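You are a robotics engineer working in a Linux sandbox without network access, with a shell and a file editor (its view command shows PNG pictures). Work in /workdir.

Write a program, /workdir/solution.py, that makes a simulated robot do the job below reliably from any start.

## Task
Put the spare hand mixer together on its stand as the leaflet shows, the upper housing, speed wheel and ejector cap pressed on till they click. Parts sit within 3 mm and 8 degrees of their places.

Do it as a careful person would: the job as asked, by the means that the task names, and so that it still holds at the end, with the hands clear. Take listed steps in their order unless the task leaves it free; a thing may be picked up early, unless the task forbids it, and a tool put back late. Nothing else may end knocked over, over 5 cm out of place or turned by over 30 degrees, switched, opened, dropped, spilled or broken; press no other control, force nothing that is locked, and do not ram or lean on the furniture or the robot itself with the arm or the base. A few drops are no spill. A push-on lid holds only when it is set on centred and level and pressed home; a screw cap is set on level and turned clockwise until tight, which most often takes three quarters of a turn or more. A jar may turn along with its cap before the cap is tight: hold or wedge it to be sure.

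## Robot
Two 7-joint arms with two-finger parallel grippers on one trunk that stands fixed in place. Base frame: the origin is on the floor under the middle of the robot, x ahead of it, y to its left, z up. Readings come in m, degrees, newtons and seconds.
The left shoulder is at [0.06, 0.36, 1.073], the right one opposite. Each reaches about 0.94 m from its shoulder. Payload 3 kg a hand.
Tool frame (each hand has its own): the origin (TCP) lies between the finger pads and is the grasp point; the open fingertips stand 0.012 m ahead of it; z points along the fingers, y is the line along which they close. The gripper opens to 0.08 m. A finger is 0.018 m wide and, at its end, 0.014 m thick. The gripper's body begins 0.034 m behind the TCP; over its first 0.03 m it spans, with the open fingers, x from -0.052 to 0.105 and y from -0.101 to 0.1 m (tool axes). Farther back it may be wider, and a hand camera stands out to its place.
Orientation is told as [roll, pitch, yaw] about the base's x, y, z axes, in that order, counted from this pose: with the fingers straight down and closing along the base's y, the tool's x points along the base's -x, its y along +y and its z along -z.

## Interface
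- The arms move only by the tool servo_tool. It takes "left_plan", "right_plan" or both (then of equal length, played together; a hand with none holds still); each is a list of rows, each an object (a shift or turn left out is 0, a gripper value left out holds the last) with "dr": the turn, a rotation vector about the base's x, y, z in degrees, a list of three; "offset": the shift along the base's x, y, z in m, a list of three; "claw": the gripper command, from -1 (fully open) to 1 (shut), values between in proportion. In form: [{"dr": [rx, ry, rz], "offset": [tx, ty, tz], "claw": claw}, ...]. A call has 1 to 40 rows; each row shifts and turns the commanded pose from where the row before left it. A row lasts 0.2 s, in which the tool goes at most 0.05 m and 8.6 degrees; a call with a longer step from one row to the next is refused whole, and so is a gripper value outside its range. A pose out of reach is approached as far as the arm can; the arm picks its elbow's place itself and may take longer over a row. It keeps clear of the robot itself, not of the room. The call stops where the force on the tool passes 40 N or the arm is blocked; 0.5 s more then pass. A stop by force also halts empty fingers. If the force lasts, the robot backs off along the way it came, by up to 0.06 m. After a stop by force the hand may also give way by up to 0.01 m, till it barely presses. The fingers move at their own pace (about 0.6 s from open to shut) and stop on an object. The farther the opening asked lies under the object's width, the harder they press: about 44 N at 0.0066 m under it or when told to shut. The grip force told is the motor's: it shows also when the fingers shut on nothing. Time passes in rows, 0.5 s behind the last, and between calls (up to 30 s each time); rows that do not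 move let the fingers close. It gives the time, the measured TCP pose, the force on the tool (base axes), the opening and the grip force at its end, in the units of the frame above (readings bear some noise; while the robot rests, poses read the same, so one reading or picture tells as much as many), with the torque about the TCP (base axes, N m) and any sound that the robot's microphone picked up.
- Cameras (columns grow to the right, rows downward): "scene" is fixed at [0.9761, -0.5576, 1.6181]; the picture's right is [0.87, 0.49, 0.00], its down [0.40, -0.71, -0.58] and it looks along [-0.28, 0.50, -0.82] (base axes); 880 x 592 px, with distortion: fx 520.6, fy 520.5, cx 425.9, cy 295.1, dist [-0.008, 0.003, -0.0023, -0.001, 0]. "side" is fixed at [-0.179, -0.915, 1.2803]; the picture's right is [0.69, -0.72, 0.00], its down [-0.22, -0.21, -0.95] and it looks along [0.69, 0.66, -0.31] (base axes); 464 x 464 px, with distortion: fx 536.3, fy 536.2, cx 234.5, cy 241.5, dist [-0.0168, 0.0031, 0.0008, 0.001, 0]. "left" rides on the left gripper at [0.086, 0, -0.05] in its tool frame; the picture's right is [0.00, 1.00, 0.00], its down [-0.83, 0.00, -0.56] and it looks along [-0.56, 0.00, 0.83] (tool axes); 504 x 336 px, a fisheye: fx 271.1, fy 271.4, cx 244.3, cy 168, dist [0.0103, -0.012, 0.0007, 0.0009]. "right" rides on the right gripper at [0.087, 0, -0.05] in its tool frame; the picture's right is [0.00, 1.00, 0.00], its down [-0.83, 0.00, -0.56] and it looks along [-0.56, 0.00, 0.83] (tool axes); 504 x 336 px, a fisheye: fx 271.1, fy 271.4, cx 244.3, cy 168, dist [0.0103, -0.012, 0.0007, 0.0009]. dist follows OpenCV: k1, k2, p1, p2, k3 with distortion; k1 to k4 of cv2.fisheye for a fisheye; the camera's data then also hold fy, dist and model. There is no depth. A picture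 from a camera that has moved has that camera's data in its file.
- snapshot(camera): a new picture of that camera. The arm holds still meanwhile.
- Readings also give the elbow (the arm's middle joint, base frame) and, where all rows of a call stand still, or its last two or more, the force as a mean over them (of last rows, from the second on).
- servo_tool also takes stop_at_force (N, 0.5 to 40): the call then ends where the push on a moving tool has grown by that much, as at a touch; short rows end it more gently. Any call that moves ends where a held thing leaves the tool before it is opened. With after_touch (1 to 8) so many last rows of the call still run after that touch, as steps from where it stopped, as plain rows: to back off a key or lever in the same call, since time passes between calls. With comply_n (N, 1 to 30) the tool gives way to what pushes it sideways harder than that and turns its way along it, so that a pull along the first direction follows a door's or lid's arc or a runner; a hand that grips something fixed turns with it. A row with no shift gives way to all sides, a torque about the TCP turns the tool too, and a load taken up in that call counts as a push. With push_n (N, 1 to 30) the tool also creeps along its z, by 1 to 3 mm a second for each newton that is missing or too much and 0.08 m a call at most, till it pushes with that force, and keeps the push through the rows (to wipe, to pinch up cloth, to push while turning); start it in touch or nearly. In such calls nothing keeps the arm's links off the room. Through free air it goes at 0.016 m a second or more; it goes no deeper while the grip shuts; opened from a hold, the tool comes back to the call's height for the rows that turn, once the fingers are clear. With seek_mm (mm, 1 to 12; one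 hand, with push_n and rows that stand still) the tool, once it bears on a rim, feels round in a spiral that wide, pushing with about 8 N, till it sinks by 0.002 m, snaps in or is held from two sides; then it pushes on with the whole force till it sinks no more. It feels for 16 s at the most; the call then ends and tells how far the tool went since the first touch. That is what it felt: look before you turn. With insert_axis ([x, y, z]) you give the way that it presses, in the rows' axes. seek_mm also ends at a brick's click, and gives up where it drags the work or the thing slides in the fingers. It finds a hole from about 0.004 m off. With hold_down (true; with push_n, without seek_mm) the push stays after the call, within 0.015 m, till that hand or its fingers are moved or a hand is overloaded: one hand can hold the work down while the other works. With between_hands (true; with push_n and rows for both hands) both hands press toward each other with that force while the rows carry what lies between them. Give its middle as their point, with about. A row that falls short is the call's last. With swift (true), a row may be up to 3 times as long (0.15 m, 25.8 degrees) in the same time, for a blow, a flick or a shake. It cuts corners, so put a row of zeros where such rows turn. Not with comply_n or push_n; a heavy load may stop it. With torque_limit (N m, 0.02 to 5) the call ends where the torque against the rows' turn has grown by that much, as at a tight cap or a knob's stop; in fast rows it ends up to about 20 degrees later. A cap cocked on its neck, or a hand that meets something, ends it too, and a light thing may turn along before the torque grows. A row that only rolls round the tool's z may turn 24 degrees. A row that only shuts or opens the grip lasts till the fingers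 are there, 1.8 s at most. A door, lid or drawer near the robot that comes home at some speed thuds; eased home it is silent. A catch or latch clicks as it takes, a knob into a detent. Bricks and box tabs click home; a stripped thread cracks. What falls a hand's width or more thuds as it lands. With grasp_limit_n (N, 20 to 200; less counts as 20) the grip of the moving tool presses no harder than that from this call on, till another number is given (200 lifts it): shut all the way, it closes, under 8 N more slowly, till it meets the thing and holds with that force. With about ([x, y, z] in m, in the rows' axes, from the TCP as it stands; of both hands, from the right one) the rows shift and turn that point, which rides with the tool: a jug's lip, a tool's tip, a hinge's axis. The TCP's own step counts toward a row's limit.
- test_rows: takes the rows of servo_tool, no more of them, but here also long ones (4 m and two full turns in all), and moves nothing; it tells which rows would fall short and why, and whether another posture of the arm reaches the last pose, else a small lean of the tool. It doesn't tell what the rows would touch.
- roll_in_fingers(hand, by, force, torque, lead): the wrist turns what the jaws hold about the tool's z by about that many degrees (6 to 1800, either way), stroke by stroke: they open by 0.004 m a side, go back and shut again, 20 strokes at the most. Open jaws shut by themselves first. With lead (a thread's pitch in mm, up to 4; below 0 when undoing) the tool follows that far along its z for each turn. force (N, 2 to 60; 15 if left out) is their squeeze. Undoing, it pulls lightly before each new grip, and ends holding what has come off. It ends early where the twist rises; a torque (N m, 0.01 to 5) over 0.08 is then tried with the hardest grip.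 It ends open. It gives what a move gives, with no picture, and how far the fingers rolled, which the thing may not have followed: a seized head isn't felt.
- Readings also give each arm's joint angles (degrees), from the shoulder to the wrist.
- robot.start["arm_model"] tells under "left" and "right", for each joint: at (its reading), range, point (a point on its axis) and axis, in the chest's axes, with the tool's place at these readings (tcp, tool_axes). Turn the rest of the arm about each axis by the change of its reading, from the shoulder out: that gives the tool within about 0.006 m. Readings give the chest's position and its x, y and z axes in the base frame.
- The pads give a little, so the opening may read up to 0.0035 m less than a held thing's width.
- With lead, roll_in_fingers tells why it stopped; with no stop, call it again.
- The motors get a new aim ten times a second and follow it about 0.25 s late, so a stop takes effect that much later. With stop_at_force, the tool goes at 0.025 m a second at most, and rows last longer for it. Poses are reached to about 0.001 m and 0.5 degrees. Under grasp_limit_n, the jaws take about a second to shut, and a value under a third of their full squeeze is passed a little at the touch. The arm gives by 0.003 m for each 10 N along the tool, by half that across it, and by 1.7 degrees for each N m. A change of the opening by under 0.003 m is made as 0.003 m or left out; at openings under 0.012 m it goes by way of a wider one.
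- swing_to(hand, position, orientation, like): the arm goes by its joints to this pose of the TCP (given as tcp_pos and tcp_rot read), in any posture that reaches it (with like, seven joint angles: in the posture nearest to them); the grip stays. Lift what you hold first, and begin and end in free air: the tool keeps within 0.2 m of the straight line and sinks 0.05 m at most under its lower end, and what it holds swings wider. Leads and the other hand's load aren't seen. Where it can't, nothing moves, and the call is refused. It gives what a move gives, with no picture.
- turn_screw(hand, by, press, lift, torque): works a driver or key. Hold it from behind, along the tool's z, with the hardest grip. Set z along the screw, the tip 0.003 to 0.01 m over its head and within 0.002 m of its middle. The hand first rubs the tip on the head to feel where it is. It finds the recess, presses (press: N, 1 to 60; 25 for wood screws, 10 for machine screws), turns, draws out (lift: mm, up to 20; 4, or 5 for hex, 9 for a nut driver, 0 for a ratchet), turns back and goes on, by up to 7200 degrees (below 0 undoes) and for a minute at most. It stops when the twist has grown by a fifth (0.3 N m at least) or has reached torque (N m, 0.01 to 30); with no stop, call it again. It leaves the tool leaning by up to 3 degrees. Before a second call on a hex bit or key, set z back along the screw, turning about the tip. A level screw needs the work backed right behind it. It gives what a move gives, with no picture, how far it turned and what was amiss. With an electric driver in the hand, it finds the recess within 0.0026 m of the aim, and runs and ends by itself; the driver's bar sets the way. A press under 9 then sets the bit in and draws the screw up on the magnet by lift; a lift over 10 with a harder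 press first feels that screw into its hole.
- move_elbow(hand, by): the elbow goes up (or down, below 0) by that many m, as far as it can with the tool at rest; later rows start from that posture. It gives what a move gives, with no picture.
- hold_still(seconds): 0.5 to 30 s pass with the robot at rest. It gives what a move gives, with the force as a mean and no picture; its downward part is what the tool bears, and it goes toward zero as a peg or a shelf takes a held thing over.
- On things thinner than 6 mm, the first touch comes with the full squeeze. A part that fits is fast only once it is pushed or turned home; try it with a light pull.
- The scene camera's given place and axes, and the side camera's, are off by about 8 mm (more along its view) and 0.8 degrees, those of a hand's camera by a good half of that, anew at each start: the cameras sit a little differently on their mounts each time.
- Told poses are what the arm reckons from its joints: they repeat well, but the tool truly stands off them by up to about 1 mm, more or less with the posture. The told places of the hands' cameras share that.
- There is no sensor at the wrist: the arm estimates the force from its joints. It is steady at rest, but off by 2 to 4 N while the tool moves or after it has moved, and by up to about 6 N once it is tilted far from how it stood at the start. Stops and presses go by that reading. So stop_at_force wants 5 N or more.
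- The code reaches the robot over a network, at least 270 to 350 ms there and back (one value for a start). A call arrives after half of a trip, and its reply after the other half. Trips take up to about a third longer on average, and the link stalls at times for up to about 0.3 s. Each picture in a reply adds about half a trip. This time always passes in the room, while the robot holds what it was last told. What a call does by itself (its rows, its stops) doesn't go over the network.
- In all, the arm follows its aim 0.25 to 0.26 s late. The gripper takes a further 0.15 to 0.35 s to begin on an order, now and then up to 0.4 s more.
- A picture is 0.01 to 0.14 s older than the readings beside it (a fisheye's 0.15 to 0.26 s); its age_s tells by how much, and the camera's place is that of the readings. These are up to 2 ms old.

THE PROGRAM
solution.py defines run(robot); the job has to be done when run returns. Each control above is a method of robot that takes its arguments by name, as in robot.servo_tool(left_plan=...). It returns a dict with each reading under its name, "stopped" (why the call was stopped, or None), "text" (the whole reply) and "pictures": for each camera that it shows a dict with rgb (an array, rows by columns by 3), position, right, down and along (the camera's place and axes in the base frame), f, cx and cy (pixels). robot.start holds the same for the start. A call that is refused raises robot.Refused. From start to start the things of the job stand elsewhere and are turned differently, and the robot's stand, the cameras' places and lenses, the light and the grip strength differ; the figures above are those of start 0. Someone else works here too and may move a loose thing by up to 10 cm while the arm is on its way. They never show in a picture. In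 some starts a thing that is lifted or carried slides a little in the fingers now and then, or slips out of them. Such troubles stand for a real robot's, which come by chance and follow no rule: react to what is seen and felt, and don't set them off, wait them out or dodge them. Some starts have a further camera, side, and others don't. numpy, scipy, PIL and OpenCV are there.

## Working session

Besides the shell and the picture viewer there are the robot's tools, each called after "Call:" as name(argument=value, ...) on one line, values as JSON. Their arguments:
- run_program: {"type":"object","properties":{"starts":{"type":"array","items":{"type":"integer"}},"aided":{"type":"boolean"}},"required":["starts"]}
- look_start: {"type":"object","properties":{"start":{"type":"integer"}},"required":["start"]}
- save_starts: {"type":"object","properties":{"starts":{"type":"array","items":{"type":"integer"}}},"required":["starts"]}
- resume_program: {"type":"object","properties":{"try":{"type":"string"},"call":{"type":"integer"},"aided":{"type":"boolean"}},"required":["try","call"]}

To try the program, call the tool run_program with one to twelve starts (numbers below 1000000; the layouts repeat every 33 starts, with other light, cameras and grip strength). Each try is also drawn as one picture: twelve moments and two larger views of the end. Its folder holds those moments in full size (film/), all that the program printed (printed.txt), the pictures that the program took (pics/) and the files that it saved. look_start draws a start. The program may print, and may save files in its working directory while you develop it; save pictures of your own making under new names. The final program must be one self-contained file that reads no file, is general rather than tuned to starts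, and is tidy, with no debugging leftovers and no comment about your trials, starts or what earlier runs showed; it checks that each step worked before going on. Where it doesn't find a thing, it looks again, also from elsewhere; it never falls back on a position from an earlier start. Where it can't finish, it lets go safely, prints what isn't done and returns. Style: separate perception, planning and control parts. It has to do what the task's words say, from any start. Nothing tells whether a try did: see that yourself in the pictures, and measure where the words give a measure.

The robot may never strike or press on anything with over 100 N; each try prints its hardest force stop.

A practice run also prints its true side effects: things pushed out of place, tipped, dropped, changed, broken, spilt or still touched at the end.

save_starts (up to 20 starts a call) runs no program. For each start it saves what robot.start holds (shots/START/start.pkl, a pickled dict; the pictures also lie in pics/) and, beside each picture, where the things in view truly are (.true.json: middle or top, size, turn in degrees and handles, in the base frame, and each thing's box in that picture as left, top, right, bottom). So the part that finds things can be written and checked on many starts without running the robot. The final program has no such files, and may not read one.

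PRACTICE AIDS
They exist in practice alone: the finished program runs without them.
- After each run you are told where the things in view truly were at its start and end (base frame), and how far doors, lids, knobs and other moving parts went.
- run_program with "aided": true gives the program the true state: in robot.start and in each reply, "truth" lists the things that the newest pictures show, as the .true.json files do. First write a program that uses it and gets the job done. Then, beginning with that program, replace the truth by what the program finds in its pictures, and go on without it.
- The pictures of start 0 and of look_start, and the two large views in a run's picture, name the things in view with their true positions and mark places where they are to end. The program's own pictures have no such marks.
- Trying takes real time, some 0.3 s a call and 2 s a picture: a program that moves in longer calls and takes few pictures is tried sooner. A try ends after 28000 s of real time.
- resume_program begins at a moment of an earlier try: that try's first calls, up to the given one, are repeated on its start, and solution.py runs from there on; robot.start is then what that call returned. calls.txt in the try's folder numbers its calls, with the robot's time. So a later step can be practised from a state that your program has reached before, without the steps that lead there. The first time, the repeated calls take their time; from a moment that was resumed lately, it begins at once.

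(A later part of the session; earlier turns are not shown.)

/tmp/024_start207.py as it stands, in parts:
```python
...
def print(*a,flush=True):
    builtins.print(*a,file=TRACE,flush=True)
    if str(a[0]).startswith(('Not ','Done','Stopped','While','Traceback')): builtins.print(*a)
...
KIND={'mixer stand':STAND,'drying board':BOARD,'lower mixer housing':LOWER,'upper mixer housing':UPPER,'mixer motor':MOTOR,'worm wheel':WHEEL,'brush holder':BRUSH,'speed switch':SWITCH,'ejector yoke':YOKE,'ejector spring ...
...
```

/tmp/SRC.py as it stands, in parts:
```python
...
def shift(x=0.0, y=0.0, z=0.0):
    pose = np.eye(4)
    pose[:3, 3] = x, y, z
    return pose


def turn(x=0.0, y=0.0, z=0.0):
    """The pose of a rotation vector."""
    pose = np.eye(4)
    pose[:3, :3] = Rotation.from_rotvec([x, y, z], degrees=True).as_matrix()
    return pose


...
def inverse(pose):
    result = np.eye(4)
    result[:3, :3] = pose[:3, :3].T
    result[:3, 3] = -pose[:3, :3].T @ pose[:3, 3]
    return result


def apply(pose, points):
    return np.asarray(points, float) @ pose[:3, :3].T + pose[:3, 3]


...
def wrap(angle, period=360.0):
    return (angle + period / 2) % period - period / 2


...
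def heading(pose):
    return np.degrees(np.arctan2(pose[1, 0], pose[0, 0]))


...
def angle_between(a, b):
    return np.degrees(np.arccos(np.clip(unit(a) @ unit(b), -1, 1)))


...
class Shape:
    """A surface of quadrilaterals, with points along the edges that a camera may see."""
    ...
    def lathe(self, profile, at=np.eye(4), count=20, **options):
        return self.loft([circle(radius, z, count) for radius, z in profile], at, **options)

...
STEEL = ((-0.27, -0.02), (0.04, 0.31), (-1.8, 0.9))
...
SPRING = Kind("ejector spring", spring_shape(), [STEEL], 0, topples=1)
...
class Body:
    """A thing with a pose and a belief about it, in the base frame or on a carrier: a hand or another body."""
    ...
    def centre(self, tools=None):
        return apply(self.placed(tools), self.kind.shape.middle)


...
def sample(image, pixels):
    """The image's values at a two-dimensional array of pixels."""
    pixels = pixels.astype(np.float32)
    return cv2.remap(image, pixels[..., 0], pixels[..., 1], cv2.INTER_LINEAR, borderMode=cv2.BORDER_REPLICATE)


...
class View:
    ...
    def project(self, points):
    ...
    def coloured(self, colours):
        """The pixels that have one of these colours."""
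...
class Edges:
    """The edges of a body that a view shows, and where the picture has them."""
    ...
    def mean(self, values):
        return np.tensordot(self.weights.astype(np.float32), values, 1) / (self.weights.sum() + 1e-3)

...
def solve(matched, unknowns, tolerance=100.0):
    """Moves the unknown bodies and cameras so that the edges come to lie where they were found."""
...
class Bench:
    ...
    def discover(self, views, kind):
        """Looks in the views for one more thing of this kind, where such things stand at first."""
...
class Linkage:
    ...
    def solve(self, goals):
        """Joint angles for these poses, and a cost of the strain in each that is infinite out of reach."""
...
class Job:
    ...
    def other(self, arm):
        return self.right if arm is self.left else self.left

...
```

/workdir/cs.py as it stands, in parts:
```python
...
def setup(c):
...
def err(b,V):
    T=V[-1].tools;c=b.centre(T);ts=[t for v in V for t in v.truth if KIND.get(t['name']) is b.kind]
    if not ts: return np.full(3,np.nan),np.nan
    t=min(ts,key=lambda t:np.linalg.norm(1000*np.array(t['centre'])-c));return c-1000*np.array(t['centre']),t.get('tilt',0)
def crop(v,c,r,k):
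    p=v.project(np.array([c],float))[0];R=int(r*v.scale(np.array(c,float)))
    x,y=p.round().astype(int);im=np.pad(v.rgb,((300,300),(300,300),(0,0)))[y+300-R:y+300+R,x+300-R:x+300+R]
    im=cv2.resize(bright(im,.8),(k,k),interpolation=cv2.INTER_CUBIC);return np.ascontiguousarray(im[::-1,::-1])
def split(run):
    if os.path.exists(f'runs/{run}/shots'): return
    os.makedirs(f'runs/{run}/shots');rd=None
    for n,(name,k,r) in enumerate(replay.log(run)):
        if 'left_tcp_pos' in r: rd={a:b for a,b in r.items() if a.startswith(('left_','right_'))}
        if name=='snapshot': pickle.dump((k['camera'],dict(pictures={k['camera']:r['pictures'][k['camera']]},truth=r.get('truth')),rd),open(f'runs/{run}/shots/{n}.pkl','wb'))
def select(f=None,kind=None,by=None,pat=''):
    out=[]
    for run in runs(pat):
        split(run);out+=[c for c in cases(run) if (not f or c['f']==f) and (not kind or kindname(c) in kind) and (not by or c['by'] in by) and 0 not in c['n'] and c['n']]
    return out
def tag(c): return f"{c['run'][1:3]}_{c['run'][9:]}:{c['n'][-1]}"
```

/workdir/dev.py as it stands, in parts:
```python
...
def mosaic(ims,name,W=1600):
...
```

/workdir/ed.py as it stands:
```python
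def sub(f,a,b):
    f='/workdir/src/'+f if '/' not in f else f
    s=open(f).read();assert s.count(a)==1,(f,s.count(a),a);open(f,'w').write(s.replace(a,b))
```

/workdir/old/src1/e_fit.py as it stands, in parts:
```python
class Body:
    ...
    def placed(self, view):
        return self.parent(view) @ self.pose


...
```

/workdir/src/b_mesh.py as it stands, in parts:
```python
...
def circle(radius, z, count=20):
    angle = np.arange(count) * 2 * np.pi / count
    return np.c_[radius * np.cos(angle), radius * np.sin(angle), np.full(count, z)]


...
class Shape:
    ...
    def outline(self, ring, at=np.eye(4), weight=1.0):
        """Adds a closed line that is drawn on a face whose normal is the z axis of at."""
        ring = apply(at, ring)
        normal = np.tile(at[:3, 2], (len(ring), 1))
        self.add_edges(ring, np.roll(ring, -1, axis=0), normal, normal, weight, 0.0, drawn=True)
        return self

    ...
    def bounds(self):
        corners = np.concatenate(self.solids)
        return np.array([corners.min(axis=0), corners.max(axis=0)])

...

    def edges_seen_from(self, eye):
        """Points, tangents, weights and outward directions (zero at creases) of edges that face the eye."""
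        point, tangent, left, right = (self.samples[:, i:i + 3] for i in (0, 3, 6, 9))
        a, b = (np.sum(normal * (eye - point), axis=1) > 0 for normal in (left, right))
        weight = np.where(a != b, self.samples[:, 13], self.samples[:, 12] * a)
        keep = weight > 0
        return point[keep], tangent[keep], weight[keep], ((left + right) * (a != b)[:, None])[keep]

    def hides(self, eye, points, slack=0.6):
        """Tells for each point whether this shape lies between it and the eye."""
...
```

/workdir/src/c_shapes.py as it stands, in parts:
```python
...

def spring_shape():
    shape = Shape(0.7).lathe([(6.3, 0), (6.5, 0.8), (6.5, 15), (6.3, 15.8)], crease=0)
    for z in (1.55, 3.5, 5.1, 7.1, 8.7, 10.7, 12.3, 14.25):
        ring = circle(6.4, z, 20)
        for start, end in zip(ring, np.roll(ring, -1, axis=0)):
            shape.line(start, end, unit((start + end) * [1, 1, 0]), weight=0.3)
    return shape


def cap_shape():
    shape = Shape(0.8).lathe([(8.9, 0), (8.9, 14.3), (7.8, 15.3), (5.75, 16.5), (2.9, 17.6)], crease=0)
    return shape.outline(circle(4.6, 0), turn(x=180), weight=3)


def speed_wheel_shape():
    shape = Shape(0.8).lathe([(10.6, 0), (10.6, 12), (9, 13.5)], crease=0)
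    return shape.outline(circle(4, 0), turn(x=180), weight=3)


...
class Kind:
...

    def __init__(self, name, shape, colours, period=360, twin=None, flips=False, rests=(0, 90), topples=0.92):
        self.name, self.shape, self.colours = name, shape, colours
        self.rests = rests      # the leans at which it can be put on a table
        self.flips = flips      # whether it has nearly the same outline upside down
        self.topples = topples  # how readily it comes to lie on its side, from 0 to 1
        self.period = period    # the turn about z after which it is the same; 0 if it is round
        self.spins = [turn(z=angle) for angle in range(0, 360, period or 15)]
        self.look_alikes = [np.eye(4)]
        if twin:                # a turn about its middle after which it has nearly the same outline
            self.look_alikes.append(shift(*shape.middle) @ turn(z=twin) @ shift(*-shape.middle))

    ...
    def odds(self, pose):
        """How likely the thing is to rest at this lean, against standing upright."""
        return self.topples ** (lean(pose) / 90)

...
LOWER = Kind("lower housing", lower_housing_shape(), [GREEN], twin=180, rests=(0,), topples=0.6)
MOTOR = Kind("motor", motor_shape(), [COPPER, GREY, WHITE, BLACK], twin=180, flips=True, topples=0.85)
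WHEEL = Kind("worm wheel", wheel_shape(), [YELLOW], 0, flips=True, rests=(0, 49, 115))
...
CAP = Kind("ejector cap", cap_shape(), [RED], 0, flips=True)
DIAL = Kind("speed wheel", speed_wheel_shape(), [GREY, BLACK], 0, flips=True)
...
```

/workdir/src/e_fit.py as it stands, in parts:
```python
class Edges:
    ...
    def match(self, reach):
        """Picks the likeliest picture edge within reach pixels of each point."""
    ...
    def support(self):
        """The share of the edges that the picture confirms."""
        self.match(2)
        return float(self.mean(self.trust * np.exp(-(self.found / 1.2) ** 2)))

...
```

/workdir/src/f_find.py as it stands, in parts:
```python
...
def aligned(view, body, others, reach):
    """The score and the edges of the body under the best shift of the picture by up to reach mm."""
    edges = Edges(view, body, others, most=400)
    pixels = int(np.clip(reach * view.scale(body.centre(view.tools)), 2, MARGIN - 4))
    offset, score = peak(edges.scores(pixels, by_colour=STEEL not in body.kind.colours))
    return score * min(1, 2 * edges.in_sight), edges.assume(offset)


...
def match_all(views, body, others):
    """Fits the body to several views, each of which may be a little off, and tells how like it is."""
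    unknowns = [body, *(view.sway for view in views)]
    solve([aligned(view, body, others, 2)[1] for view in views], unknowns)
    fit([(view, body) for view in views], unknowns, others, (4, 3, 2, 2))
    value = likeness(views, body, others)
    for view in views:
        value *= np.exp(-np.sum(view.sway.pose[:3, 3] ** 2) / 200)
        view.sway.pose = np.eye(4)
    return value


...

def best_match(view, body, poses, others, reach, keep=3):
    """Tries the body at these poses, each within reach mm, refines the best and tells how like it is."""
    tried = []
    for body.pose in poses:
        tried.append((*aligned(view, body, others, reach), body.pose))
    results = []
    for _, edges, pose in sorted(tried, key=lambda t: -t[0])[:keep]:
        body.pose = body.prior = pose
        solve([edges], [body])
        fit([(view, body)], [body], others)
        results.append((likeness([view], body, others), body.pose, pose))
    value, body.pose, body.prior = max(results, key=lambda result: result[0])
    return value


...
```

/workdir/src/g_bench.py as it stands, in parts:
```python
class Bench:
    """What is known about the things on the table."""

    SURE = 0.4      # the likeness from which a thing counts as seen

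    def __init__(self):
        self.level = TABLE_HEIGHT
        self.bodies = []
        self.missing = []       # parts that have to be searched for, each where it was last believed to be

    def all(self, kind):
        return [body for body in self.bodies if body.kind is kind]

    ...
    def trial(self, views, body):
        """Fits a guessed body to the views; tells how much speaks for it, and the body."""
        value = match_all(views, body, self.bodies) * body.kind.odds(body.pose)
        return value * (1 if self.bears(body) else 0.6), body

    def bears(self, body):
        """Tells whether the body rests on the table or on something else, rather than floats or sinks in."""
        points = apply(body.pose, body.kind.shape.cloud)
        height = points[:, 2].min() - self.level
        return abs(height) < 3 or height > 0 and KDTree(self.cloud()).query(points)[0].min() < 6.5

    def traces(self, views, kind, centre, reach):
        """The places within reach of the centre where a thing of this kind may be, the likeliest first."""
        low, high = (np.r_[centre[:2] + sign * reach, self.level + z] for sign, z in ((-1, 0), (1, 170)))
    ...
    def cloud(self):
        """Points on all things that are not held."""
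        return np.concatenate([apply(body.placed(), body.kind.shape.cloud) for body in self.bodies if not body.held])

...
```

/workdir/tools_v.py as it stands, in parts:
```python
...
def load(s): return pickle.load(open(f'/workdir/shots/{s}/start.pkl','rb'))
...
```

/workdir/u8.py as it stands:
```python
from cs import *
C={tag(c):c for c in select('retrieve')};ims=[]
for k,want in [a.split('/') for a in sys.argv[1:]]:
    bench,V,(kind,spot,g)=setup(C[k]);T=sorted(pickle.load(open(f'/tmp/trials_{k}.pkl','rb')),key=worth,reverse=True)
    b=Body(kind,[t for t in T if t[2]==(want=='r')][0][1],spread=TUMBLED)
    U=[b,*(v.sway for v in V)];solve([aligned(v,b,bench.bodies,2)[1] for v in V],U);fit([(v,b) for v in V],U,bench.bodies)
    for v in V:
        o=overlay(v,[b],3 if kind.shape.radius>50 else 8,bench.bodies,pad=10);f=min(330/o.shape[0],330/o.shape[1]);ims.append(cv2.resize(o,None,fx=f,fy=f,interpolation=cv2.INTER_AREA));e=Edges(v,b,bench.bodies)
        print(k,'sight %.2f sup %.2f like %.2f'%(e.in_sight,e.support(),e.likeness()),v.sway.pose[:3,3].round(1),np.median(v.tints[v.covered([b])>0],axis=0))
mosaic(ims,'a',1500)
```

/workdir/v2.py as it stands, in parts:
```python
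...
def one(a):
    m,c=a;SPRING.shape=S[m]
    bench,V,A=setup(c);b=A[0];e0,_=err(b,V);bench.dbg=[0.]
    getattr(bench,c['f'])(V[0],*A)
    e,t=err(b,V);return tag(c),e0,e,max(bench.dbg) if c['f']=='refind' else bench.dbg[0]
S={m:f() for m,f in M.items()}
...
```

```bash
cd /workdir; export OMP_NUM_THREADS=1 OPENBLAS_NUM_THREADS=1; cat > v3.py <<'E'
from v2 import *
import er
def two(a):
    m,c=a;SPRING.shape=S[m];return er.one(c)
if __name__=='__main__':
    print(len(select('discover')),[ (c['run'],c['n']) for c in select('discover')][:2])
    P=Pool(2);C=select('retrieve',['ejector spring'])
    for m in sys.argv[1:]:
        R=P.map(two,[(m,c) for c in C],1);print(m,'%.0fs:'%np.mean([r[2] for r in R]),' | '.join(r[1] for r in R))
E
time python v3.py mixed tube
```

```text
376 [('022_start123', [9, 11]), ('022_start123', [2, 4])]
mixed 9s: 22_123:206 0.65/0.59 | 22_123:225 0.64/0.57 | 24_202:29 0.47/0.42(lean 178/0 rival 19) | 24_202:33 none 0.00/0.34 | 24_202:47 0.50/0.45(lean 177/0 rival 16) | 24_208:163 0.56/0.51(lean 0/0 rival 21) | 24_208:177 0.57/0.52(lean 0/0 rival 16) | 24_208:191 0.60/0.57(lean 0/0 rival 166) | 25_337:245 0.58/0.53(lean 0/0 rival 19) | 25_339:259 0.67/0.61(lean 4/0 rival 164) | 25_340:238 0.70/0.63 | 25_340:267 0.66/0.59 | 25_340:288 0.67/0.59 | 25_344:237 0.73/0.68(lean 177/0 rival 25) | 25_344:253 WRONG 0.00/0.69(lean 97/91 rival 97) | 25_344:270 WRONG 0.00/0.78(lean 66/91 rival 66) | 25_344:276 none 0.00/0.68 | 25_345:192 0.67/0.58 | 25_345:216 0.55/0.45 | 25_345:236 0.60/0.53
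tube 8s: 22_123:206 0.69/0.59 | 22_123:225 0.65/0.58 | 24_202:29 0.45/0.44(lean 0/0 rival 18) | 24_202:33 none 0.00/0.35 | 24_202:47 0.49/0.47(lean 178/0 rival 150) | 24_208:163 0.57/0.51(lean 0/0 rival 154) | 24_208:177 0.56/0.53(lean 0/0 rival 158) | 24_208:191 0.59/0.50 | 25_337:245 0.57/0.53(lean 177/0 rival 162) | 25_339:259 0.65/0.60(lean 176/0 rival 159) | 25_340:238 0.68/0.60 | 25_340:267 0.65/0.58 | 25_340:288 0.68/0.56 | 25_344:237 0.73/0.66 | 25_344:253 WRONG 0.00/0.74(lean 89/91 rival 89) | 25_344:270 WRONG 0.00/0.72(lean 90/91 rival 90) | 25_344:276 none 0.00/0.67 | 25_345:192 0.68/0.57 | 25_345:216 0.53/0.45 | 25_345:236 0.60/0.52
real	2m58.414s
user	5m40.553s
sys	0m3.743s
```

```bash
cd /workdir; export OMP_NUM_THREADS=1 OPENBLAS_NUM_THREADS=1; python - <<'E'
from ed import sub
s=open('src/c_shapes.py').read()
a=s.index('def spring_shape');b=s.index('def cap_shape')
sub('c_shapes.py',s[a:b],'''def spring_shape():
    shape = Shape(0.7).lathe([(6.4, 1.2), (6.4, 14.6)], caps=(False, False), crease=0)
    for z in (0.8, 15):
        wire = [(5.7 + 0.8 * np.cos(a), z + 0.8 * np.sin(a)) for a in np.radians(np.arange(-90, 271, 45))]
        shape.lathe(wire, caps=(False, False), crease=0)
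    return shape


''')
sub('c_shapes.py','twin=None, flips=False, rests','twin=None, rests')
sub('c_shapes.py','''        self.flips = flips      # whether it has nearly the same outline upside down
''','')
s=open('src/c_shapes.py').read().replace(', flips=True','');open('src/c_shapes.py','w').write(s)
E
cat > v4.py <<'E'
"""discover against the truth"""
from cs import *
from multiprocessing import Pool
def one(c):
    bench,V,(kind,)=setup(c)[0],*setup(c)[1:]
    t0=time.time();b=bench.discover(V,kind)
    if b is None: return kind.name,tag(c),None,bench.dbg,time.time()-t0
    e,t=err(b,V);ts=[t for v in V for t in v.truth if KIND.get(t['name']) is kind]
    dy=0
    if ts and kind.period:
        t=min(ts,key=lambda t:np.linalg.norm(1000*np.array(t['centre'])-b.centre()));dy=wrap(heading(b.pose)-t['yaw'],kind.period)
    return kind.name,tag(c),(np.linalg.norm(e[:2]),dy),bench.dbg,time.time()-t0
if __name__=='__main__':
    kinds=sys.argv[1].split(',') if len(sys.argv)>1 and sys.argv[1] else None
    C=select('discover',kinds);R=Pool(2).map(one,C,4)
    for k in dict.fromkeys(r[0] for r in R):
        r=[x for x in R if x[0]==k];ok=[x for x in r if x[2]]
        print(f'{k:15s} n{len(r)} %.1fs'%np.mean([x[4] for x in r]),'like %.2f/%.2f'%(min(x[3][0] for x in ok),np.median([x[3][0] for x in ok])),'margin %.2f'%min([x[3][0]-x[3][1] for x in ok if len(x[3])>1 and k not in('worm wheel','brush holder','beater')]+[1]),*[f'{x[1]} NONE{x[3][:2]}' for x in r if not x[2]],*[f'{x[1]}({x[2][0]:.0f},{x[2][1]:.0f})' for x in ok if x[2][0]>(5 if k not in('stand','drying board') else 25) or abs(x[2][1])>10])
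E
time python v4.py
```

```text
stand           n22 2.5s like 0.57/0.65 margin 0.00
drying board    n22 1.1s like 0.43/0.66 margin 0.01 24_204:4 NONE[np.float64(0.35), np.float64(0.32)] 24_205:4 NONE[np.float64(0.29), np.float64(0.28)] 24_206:4 NONE[np.float64(0.36), np.float64(0.36)]
leaflet         n22 1.4s like 0.40/0.51 margin 0.01 25_342:11 NONE[np.float64(0.37)] 25_344:11 NONE[np.float64(0.39), np.float64(0.38)] 25_346:11 NONE[np.float64(0.33)] 24_200:11(10,-0) 24_204:11(111,0)
upper housing   n22 3.6s like 0.42/0.68 margin 0.00 24_207:11(10,178) 25_331:11(5,178) 25_340:11(2,179)
lower housing   n22 2.1s like 0.41/0.56 margin 0.03
beater          n44 0.7s like 0.56/0.74 margin 1.00 24_201:4(6,4) 24_202:4(1,11) 25_339:4(8,0) 25_341:4(7,6)
motor           n22 1.9s like 0.64/0.70 margin 0.21
ejector yoke    n22 0.9s like 0.76/0.83 margin 1.00
speed switch    n22 1.1s like 0.61/0.71 margin 0.00
worm wheel      n44 0.4s like 0.53/0.72 margin 1.00
brush holder    n44 0.9s like 0.77/0.85 margin 1.00
speed wheel     n22 0.6s like 0.87/0.91 margin 1.00
ejector cap     n22 0.4s like 0.89/0.92 margin 1.00
ejector spring  n24 0.5s like 0.41/0.56 margin 0.00 24_202:4 NONE[np.float64(0.35)] 25_347:4 NONE[np.float64(0.33), np.float64(0.3)]
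real	3m55.442s
user	7m38.765s
sys	0m4.860s
```

```bash
cd /workdir; ls old/v25; sed -n '/def discover/,/def traces/p' old/v25/g_bench.py; sed -n '/^def recognise/,/^class ColourVolume/p' old/v25/f_find.py; grep -h "level\|leaflet" runs/02[45]*/trace.txt | head -44 | cut -c1-130
```

```text
a_geometry.py
b_mesh.py
c_shapes.py
d_view.py
e_fit.py
f_find.py
g_bench.py
h_plan.py
i_control.py
j_job.py
    def discover(self, views, kind):
        """Looks in the views for one more thing of this kind, where such things stand at first."""
        board = self.all(BOARD)[0] if kind in BOARD_WARE else None
        level = self.level + (BOARD_TOP if board else 0)
        guesses = []
        for view in views:
            if kind is BEATER:
                spots = [spot for spot in apply(board.pose, BOARD_SOCKETS)
                         if all(np.linalg.norm(spot - other.pose[:3, 3]) > 30 for other in self.all(BEATER))]
            else:
                spots = colour_spots(view, kind, level, [body for body in self.bodies if body is not board])
            if board:
                spots = [spot for spot in spots if board.kind.shape.spans(apply(inverse(board.pose), spot))]
            guesses.append(recognise(view, kind, spots[:3], level, self.bodies))
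        return self.adopt(views, [guess for guess in guesses if guess])

    def adopt(self, views, guesses):
        """Takes in the guess, or a look-alike of it, that all views agree with best."""
        results, tried = [], []
        for guess in guesses:
            for twin in guess.kind.look_alikes:
                body = Body(guess.kind, guess.pose @ twin, spread=guess.spread)
                if all(np.abs(difference(body.pose, pose)).max() > 4 for pose in tried):
                    tried.append(body.pose)
                    fit([(view, body) for view in views], [body], self.bodies, (6, 4, 3, 2))
                    results.append((likeness(views, body, self.bodies) * (1 if self.bears(body) else 0.6), body))
        value, body = max(results, key=lambda result: result[0] * result[1].kind.odds(result[1].pose), default=(0.0, None))
        self.dbg = [(round(r[0], 2), round(lean(r[1].pose))) for r in sorted(results, key=lambda r: -r[0])[:5]]  # DEV
        if value < self.SURE:
            return None
        self.bodies.append(body)
        return body

    def bears(self, body):
        """Tells whether the body rests on the table or on something else, rather than floats or sinks in."""
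        points = apply(body.pose, body.kind.shape.cloud)
        height = points[:, 2].min() - self.level
        return abs(height) < 3 or height > 0 and KDTree(self.cloud()).query(points)[0].min() < 6.5

    def traces(self, views, kind, centre, reach):
def recognise(view, kind, spots, level, others, rest=np.eye(4)):
    """The thing of this kind that best fits one of the spots, resting on the level in this way."""
    shape, poses = kind.shape, []
    for yaw in np.arange(0, max(kind.period, 1) if lean(rest) < 1 else 360, np.clip(600 / shape.radius, 6, 20)):
        pose = shift(z=level) @ turn(z=yaw) @ rest
        middle = apply(pose, shape.middle)
        poses += [shift(*spot[:2] - middle[:2]) @ pose for spot in spots]
    if kind is LEAFLET:
        poses = [pose for pose in poses if pose[0, 1] > 0.7]    # its page faces the robot
    body = Body(kind, np.eye(4), spread=LEANING if kind is BEATER else RESTING)
    return body if poses and best_match(view, body, poses, others, 6 + 0.3 * shape.radius, 5) > 0.2 else None


class ColourVolume:
[11] level 740.00 [array([ 87. ,  -1.4, -57.1]), array([ 88.2,   3.7, -53.8])]
[11] leaflet [(0.56, 0), (0.54, 0), (0.32, 0)]
[11] level 740.00 [array([ 80.8,  -0.7, -41.9]), array([ 89.9,  -5.7, -54.4])]
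[11] leaflet [(0.58, 0), (np.float64(0.2), 0)]
[11] level 740.00 [array([ 87.6,  -1.6, -49.9]), array([ 84.4,  -6. , -45.7])]
[11] leaflet [(0.49, 0), (0.43, 0), (0.33, 0)]
[11] level 740.00 [array([ 89.4,   0.4, -54.1]), array([ 86.4,  -7.2, -57.5])]
[11] leaflet [(0.63, 0), (0.34, 0), (0.19, 0)]
[11] level 740.00 [array([ 91.6,   2.9, -53.8]), array([ 83.3,  -3.3, -51.2])]
[11] leaflet [(0.46, 0), (0.25, 0), (0.24, 0)]
[11] level 740.00 [array([ 86.9,   2.6, -51.9]), array([ 83.8,   0.3, -41.8])]
[11] leaflet [(0.58, 0), (0.57, 0), (0.31, 0)]
[11] level 740.00 [array([ 88.2,  -2.5, -55. ]), array([ 85.5,   0.1, -52.3])]
[11] leaflet [(0.43, 0), (0.35, 0), (0.31, 0)]
[11] level 740.00 [array([ 85. ,   1.8, -51.7]), array([ 88.5,   1.4, -56. ])]
[11] leaflet [(0.51, 0)]
[11] level 740.00 [array([ 83.9,  -3.8, -45.7]), array([ 85. ,   2.3, -56.7])]
[11] leaflet [(0.67, 0), (0.42, 0), (0.24, 0)]
[11] level 740.00 [array([ 93.2,   1.5, -58.8]), array([ 88.2,  -0.7, -53.4])]
[11] leaflet [(0.42, 0), (0.26, 0), (0.21, 0)]
[11] level 740.00 [array([ 83.2,  -3.5, -51.4]), array([ 85.3,  -0.8, -59.1])]
[11] leaflet [(np.float64(0.66), 0), (0.29, 0)]
[11] level 740.00 [array([ 88.2,  -3. , -53.4]), array([ 89.5,  -0.5, -45.1])]
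[11] leaflet [(0.54, 0), (0.31, 0)]
[11] level 740.00 [array([ 88.3,   5.9, -49.4]), array([ 84. ,   3.1, -51.4])]
[11] leaflet [(0.49, 0), (0.29, 0), (0.15, 0)]
[11] level 740.00 [array([ 83. ,  -1.3, -44.3]), array([ 81. ,   6.5, -40.4])]
[11] leaflet [(0.59, 0), (0.42, 0)]
[11] level 740.00 [array([ 85. ,   1.5, -51.7]), array([ 83.1,   1.7, -50.4])]
[11] leaflet [(0.61, 0), (0.37, 0), (0.29, 0)]
[11] level 740.00 [array([ 86.3,  -1.5, -48.3]), array([ 83.5,   8. , -47.2])]
[11] leaflet [(0.51, 0), (0.5, 0), (0.3, 0)]
[11] level 740.00 [array([ 82.1,   1.3, -50.3]), array([ 87.9,   0.2, -50.1])]
[11] leaflet [(0.3, 0), (0.26, 0), (0.23, 0)]
[11] level 740.00 [array([ 81.7,  -2.2, -41.8]), array([ 88.8,   3. , -56.5])]
[11] leaflet [(0.4, 0), (0.4, 0)]
[11] level 740.00 [array([ 84.8,   2.6, -45.2]), array([ 87.7,   2.8, -49.9])]
[11] leaflet [(0.42, 0), (0.26, 0), (0.18, 0)]
[11] level 740.00 [array([ 95.7,   1.1, -56.5]), array([ 88.8,  -2.2, -58.5])]
[11] leaflet [(0.34, 0)]
[11] level 740.00 [array([ 89.5,  -4.1, -49.8]), array([ 90.7,   4.3, -48.9])]
[11] leaflet [(0.48, 0), (0.46, 0), (0.22, 0)]
```

```bash
cd /workdir; export OMP_NUM_THREADS=1 OPENBLAS_NUM_THREADS=1; python - <<'E'
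from ed import sub
sub('f_find.py','solve([aligned(view, body, others, 2)[1] for view in views], unknowns)','solve([aligned(view, body, others, max(2, body.kind.shape.radius / 12))[1] for view in views], unknowns)')
sub('g_bench.py','''        if value < self.SURE:
            return None
        self.bodies.append(body)''','''        if value < (self.SURE if kind.shape.radius < 120 else self.DOUBTFUL):
            return None
        self.bodies.append(body)''')
sub('g_bench.py','''    SURE = 0.4      # the likeness from which a thing counts as seen
''','''    SURE, DOUBTFUL = 0.4, 0.22      # the likeness from which a thing counts as seen, and below which it does not
''')
E
time python v4.py "stand,drying board,leaflet,upper housing,lower housing,beater"; python -c "
from dev import *
print([(k.name,round(k.shape.radius)) for k in KIND.values()])"
```

```text
stand           n22 2.4s like 0.57/0.65 margin 0.00
drying board    n22 1.1s like 0.37/0.75 margin 0.00 24_206:4(26,180)
leaflet         n22 1.5s like 0.25/0.52 margin 0.01 24_200:11(9,-0) 24_204:11(95,0)
upper housing   n22 3.6s like 0.61/0.69 margin 0.00
lower housing   n22 2.2s like 0.41/0.56 margin 0.03
beater          n44 0.7s like 0.56/0.74 margin 1.00 24_201:4(6,4) 24_201:4(6,4) 24_202:4(1,11) 25_339:4(8,0) 25_341:4(7,6)
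[('stand', 140), ('drying board', 128), ('lower housing', 94), ('upper housing', 106), ('motor', 65), ('worm wheel', 22), ('brush holder', 20), ('speed switch', 24), ('ejector yoke', 32), ('ejector spring', 10), ('ejector cap', 12), ('speed wheel', 13), ('beater', 71), ('leaflet', 258)]
real	2m20.122s
user	4m30.815s
sys	0m2.132s
```

```bash
cd /workdir; export OMP_NUM_THREADS=1 OPENBLAS_NUM_THREADS=1; cat > v5.py <<'E'
from cs import *
ims=[]
for c in select('retrieve',['speed wheel','ejector cap']):
    bench,V,(kind,spot,g)=setup(c)
    for v in V[:2]:
        t=[t for t in v.truth if KIND.get(t['name']) is kind]
        if not t: continue
        im=crop(v,1000*np.array(t[0]['centre']),20,180);cv2.putText(im,tag(c)+' '+str(t[0].get('tilt')),(2,12),0,.45,(255,255,0));ims.append(im)
mosaic(ims,'a',1440)
E
python v5.py; time python er.py "speed wheel,ejector cap"
```

```text
ejector cap 9s: 24_206:92 0.85/0.56 | 24_207:73 0.83/0.53 | 25_347:300 0.82/0.59
speed wheel 10s: 24_206:134 0.59/0.48 | 24_206:154 WRONG 0.61/0.81(lean 2/180 rival 2) | 24_206:231 WRONG 0.61/0.86(lean 0/180 rival 0) | 24_207:115 WRONG 0.60/0.81(lean 0/180 rival 0) | 24_207:190 none 0.00/0.75
real	0m39.711s
user	1m14.763s
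sys	0m1.288s
```

View /workdir/view/a.png

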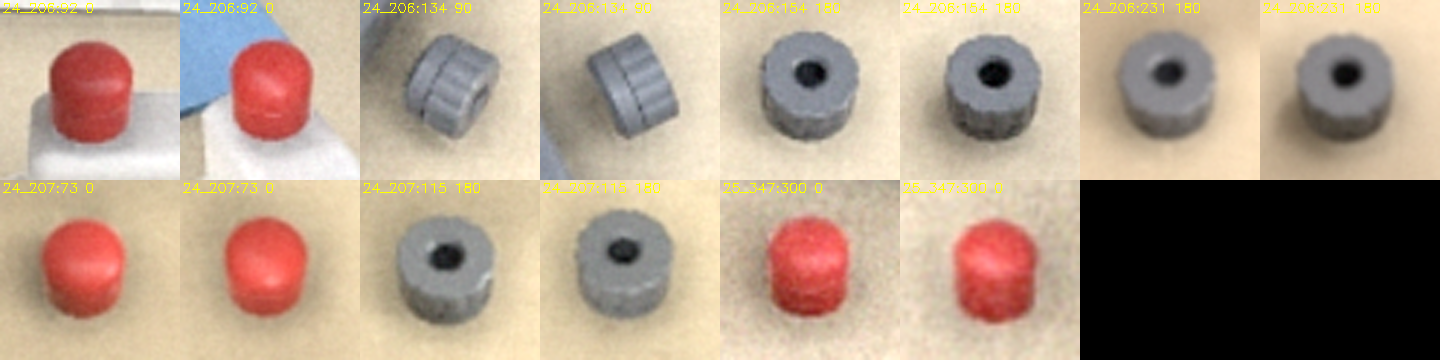

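```bash
cd /workdir; export OMP_NUM_THREADS=1 OPENBLAS_NUM_THREADS=1; python - <<'E'
from ed import sub
sub('c_shapes.py','return shape.outline(circle(4, 0), turn(x=180), weight=3)','return shape.outline(circle(3.3, 0), turn(x=180), weight=3)')
sub('f_find.py','''def best_match(''','''def right_way_up(views, knob):
    """The share of the views of a knob's ends that show the dark bore in its foot, and none in its top."""
    votes = []
    for view, end in product(views, (turn(x=180), shift(z=knob.kind.shape.bounds[1, 2]))):
        face = knob.pose @ end
        if angle_between(face[:3, 2], view.eye - face[:3, 3]) < 65:
            pixels = view.project(apply(face, [[0, 0, 0], *circle(6.5, 0)]))
            middle, *ring = sample(view.tints, pixels[None])[0, :, 2]
            votes.append((middle < np.median(ring) - 0.4) == (end[2, 2] < 0))
    return np.mean(votes) if votes else 1.0


def best_match(''')
sub('b_mesh.py','''    def edges_seen_from(''','''    def encloses(self, points):
        """Tells for each point whether it lies well inside this shape."""
        inside = np.all((points > self.bounds[0]) & (points < self.bounds[1]), axis=1)
        for eye in self.middle + 1000 * np.r_[np.eye(3), -np.eye(3)]:
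            inside[inside] = self.hides(eye, points[inside], 1.5)
        return inside

    def edges_seen_from(''')
sub('g_bench.py','''        value = match_all(views, body, self.bodies) * body.kind.odds(body.pose)
        return value * (1 if self.bears(body) else 0.6), body
''','''        value = match_all(views, body, self.bodies) * body.kind.odds(body.pose)
        if body.kind in (CAP, DIAL):
            value *= 0.5 + 0.5 * right_way_up(views, body)
        return value * (1 if self.bears(body) else 0.6) * (1 - self.buried(body)) ** 2, body

    def buried(self, body):
        """The share of the body that is inside other things."""
        points = apply(body.pose, body.kind.shape.cloud[::len(body.kind.shape.cloud) // 100 + 1])
        inside = [other.kind.shape.encloses(apply(inverse(other.placed()), points)) for other in self.bodies if not other.held]
        return np.any(inside, axis=0).mean()
''')
sub('e_fit.py','''        """The share of the edges that the picture confirms."""
        self.match(2)
        return float(self.mean(self.trust * np.exp(-(self.found / 1.2) ** 2)))''','''        """The share of the edges that the picture confirms; many edges of one direction count for less."""
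        self.match(2)
        weights = self.weights / np.sqrt(np.abs(self.across @ self.across.T) ** 16 @ self.weights + 1e-6)
        return float(weights @ (self.trust * np.exp(-(self.found / 1.2) ** 2)) / (weights.sum() + 1e-3))''')
E
time python er.py
```

```text
brush holder 11s: 22_123:131 0.90/0.45 | 24_205:48 0.84/0.37 | 25_334:148 0.88/0.00
ejector spring 10s: 22_123:206 0.65/0.57 | 22_123:225 0.63/0.57 | 24_202:29 0.47/0.43(lean 179/0 rival 18) | 24_202:33 none 0.00/0.26 | 24_202:47 0.50/0.46(lean 177/0 rival 153) | 24_208:163 0.56/0.51(lean 0/0 rival 159) | 24_208:177 0.57/0.52(lean 0/0 rival 15) | 24_208:191 0.60/0.53 | 25_337:245 0.59/0.52 | 25_339:259 0.66/0.62(lean 176/0 rival 15) | 25_340:238 0.70/0.64(lean 0/0 rival 153) | 25_340:267 0.67/0.60 | 25_340:288 0.67/0.60 | 25_344:237 0.73/0.69(lean 177/0 rival 25) | 25_344:253 0.69/0.59 | 25_344:270 0.71/0.60 | 25_344:276 none 0.00/0.41 | 25_345:192 0.68/0.59 | 25_345:216 0.56/0.47 | 25_345:236 0.60/0.53
beater 15s: 24_200:36 none 0.00/0.32 | 24_200:43 0.55/0.27 | 24_200:139 0.52/0.28 | 24_200:180 0.56/0.29 | 24_200:190 none 0.00/0.33 | 24_200:196 0.66/0.35 | 24_200:239 0.57/0.46 | 24_200:280 0.58/0.44 | 24_201:34 0.54/0.34 | 24_201:77 0.57/0.41 | 24_201:98 0.55/0.41 | 24_201:119 0.57/0.41 | 24_201:140 0.57/0.42 | 25_340:469 0.54/0.31 | 25_340:482 0.59/0.32 | 25_340:488 0.54/0.40 | 25_340:492 none 0.00/0.43 | 25_340:494 none 0.00/0.46
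lower housing 23s: 24_202:72 0.43/0.23 | 24_202:91 none 0.00/0.05 | 25_339:21 WRONG 0.00/0.25(lean 8/0 rival 8) | 25_347:40 0.43/0.23
motor 21s: 24_203:43 0.51/0.46(lean 67/66 rival 6) | 24_203:55 0.46/0.41(lean 71/66 rival 7) | 25_331:51 0.69/0.52
worm wheel 12s: 24_204:46 0.57/0.43 | 24_204:74 0.59/0.40 | 24_204:115 0.63/0.37 | 24_208:69 0.63/0.43 | 24_208:92 0.59/0.41 | 25_331:116 0.64/0.40 | 25_331:137 0.57/0.41
ejector yoke 18s: 24_204:161 0.63/0.55 | 25_340:317 0.52/0.40 | 25_346:193 0.52/0.44 | 25_346:214 0.71/0.52
speed switch 13s: 24_205:81 0.39/0.31 | 24_205:93 none 0.00/0.10 | 24_205:99 0.38/0.19 | 24_205:105 0.37/0.30 | 24_205:117 none 0.00/0.12 | 24_205:123 none 0.00/0.09 | 24_205:129 none 0.00/0.07 | 25_330:207 0.70/0.47 | 25_340:325 0.41/0.34
upper housing 17s: 24_206:54 0.77/0.43 | 25_347:260 0.79/0.43
ejector cap 10s: 24_206:92 0.82/0.54 | 24_207:73 0.83/0.55 | 25_347:300 0.82/0.37
speed wheel 10s: 24_206:134 0.61/0.44 | 24_206:154 0.70/0.55 | 24_206:231 0.70/0.45 | 24_207:115 0.67/0.54 | 24_207:190 none 0.00/0.65
real	8m45.096s
user	17m2.249s
sys	0m9.819s
```

```bash
cd /workdir; export OMP_NUM_THREADS=1 OPENBLAS_NUM_THREADS=1; python u8.py 24_207:190/w 25_344:276/w 25_339:21/w 25_347:40/r 25_340:494/w | cut -c1-60
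```

```text
24_207:190 sight 1.00 sup 0.75 like 0.75 [ 0.2  0.1 -0. ] [-
24_207:190 sight 1.00 sup 0.71 like 0.71 [ 0.5  0.2 -0. ] [-
24_207:190 sight 1.00 sup 0.83 like 0.83 [ 0.3 -0.5 -0. ] [-
25_344:276 sight 0.87 sup 0.72 like 0.72 [0.1 0.1 0. ] [-0.4
25_344:276 sight 0.96 sup 0.34 like 0.34 [-0.  -0.1 -0. ] [-
25_344:276 sight 1.00 sup 0.34 like 0.34 [-0. -0. -0.] [-0.4
25_339:21 sight 1.00 sup 0.26 like 0.26 [-0.1  0.3 -0. ] [-0
25_339:21 sight 1.00 sup 0.32 like 0.32 [ 0.3 -0.1 -0. ] [-0
25_339:21 sight 1.00 sup 0.24 like 0.24 [ 0.3 -0.4  0. ] [-0
25_347:40 sight 1.00 sup 0.47 like 0.47 [-0.3 -0.2 -0. ] [-0
25_347:40 sight 1.00 sup 0.43 like 0.43 [ 0.5 -0.2 -0. ] [-0
25_347:40 sight 1.00 sup 0.42 like 0.42 [-0.1 -0.2  0. ] [-0
25_340:494 sight 1.00 sup 0.45 like 0.45 [ 0. -0. -0.] [-0.0
```

View /workdir/view/a.png

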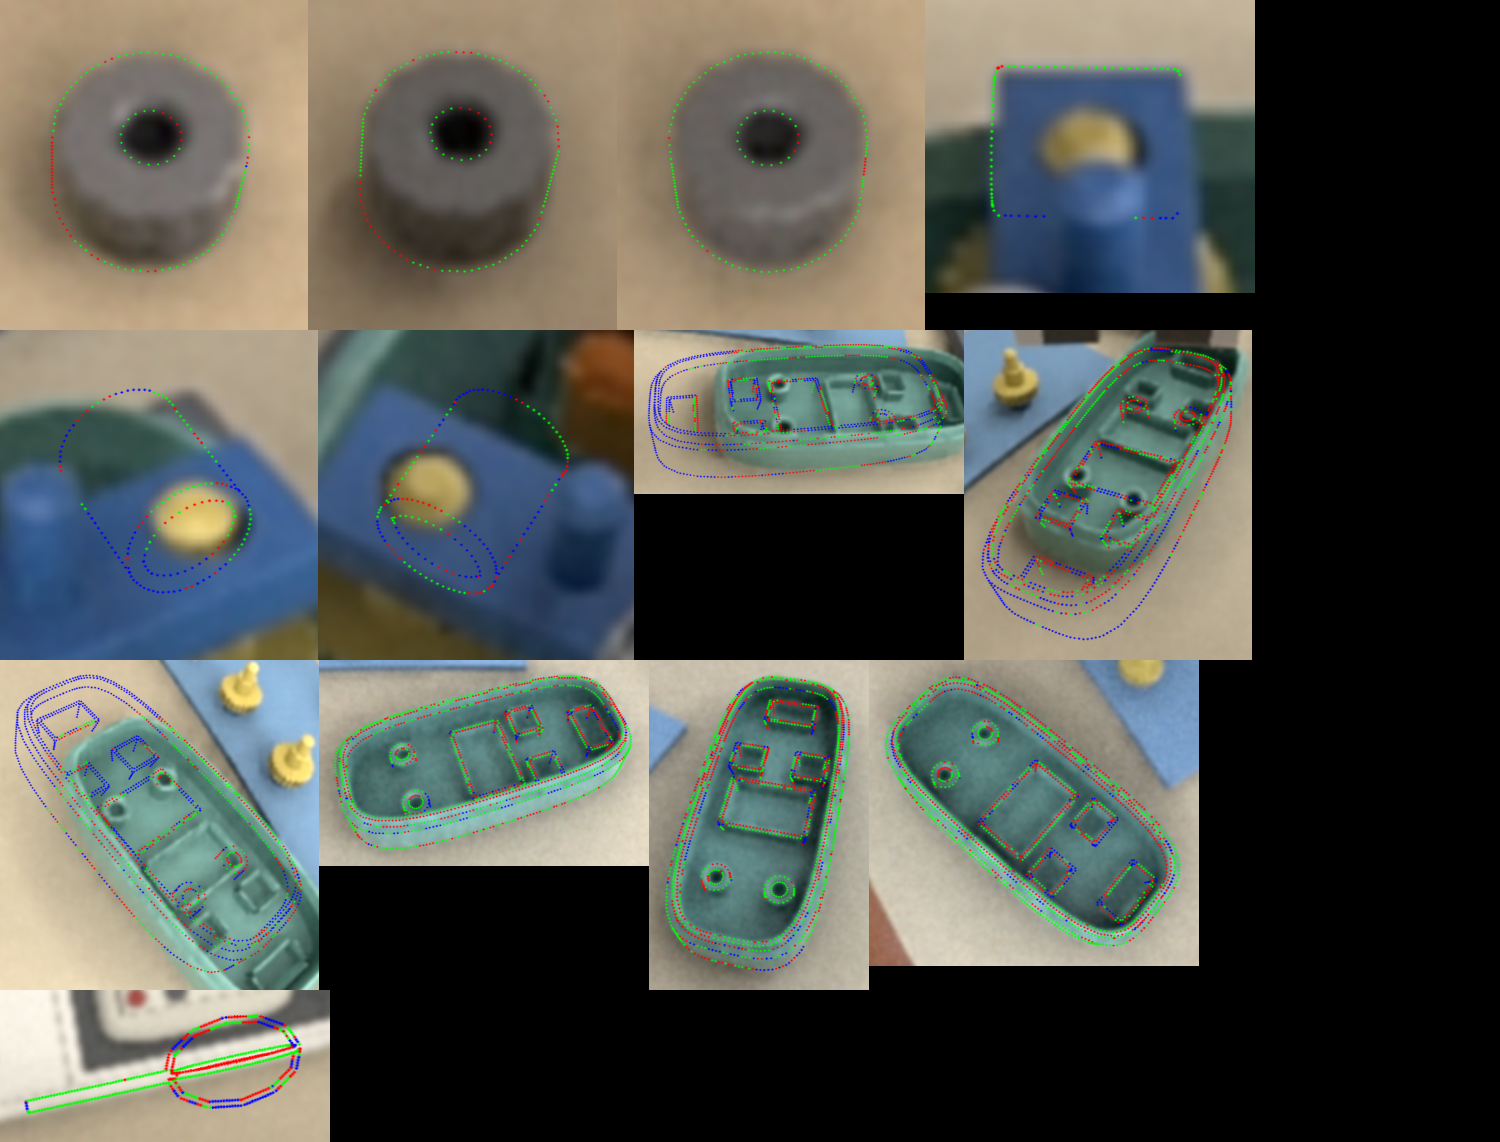

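```bash
cd /workdir; export OMP_NUM_THREADS=1 OPENBLAS_NUM_THREADS=1; cat > v6.py <<'E'
from cs import *
def frac(v,b,others):
    e=Edges(v,b,others)
    if not len(e.points): return np.nan
    return float(e.mean(sample(v.coloured([STEEL]),(e.pixels+1.0*e.inward)[None])[0]))
for kn in ('ejector spring','beater'):
  for f,by in (('refind','fetch'),('refit','confirm'),('refit','hand_over'),('refit_held','seat')):
    r=[]
    for c in select(f,[kn],[by]):
        bench,V,A=setup(c);getattr(bench,f)(V[0],*A)
        if np.linalg.norm(err(A[0],V)[0])<6: r.append(frac(V[0],A[0],bench.bodies))
    if r: print(kn,f,by,np.percentile(r,[0,10,50]))
  r=[];w=[]
  for c in select('retrieve',[kn]):
    bench,V,(kind,spot,g)=setup(c);T=max(pickle.load(open(f'/tmp/trials_{tag(c)}.pkl','rb')),key=worth)
    (r if T[2] else w).append(np.nanmean([frac(v,Body(kind,T[1]),bench.bodies) for v in V]))
  print(kn,'retrieve',np.sort(r),np.array(w))
E
python v6.py
```

```text
ejector spring refind fetch [0.16 0.36 0.88]
ejector spring refit confirm [0.7  0.77 0.85]
ejector spring refit_held seat [0.44 0.53 0.7 ]
ejector spring retrieve [0.3  0.31 0.35 0.35 0.63 0.66 0.76 0.81 0.82 0.82 0.84 0.85 0.85 0.86 0.86 0.89 0.89 0.93] [0.62 0.22]
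beater refind fetch [0.4  0.45 0.79]
beater refit confirm [0.47 0.59 0.68]
beater refit hand_over [0.25 0.33 0.45]
beater refit_held seat [0.64 0.77 0.81]Traceback (most recent call last):
  File "/workdir/v6.py", line 15, in <module>
    bench,V,(kind,spot,g)=setup(c);T=max(pickle.load(open(f'/tmp/trials_{tag(c)}.pkl','rb')),key=worth)
                                                     ~~~~^^^^^^^^^^^^^^^^^^^^^^^^^^^^^^^^^^
FileNotFoundError: [Errno 2] No such file or directory: '/tmp/trials_25_340:496.pkl'
```

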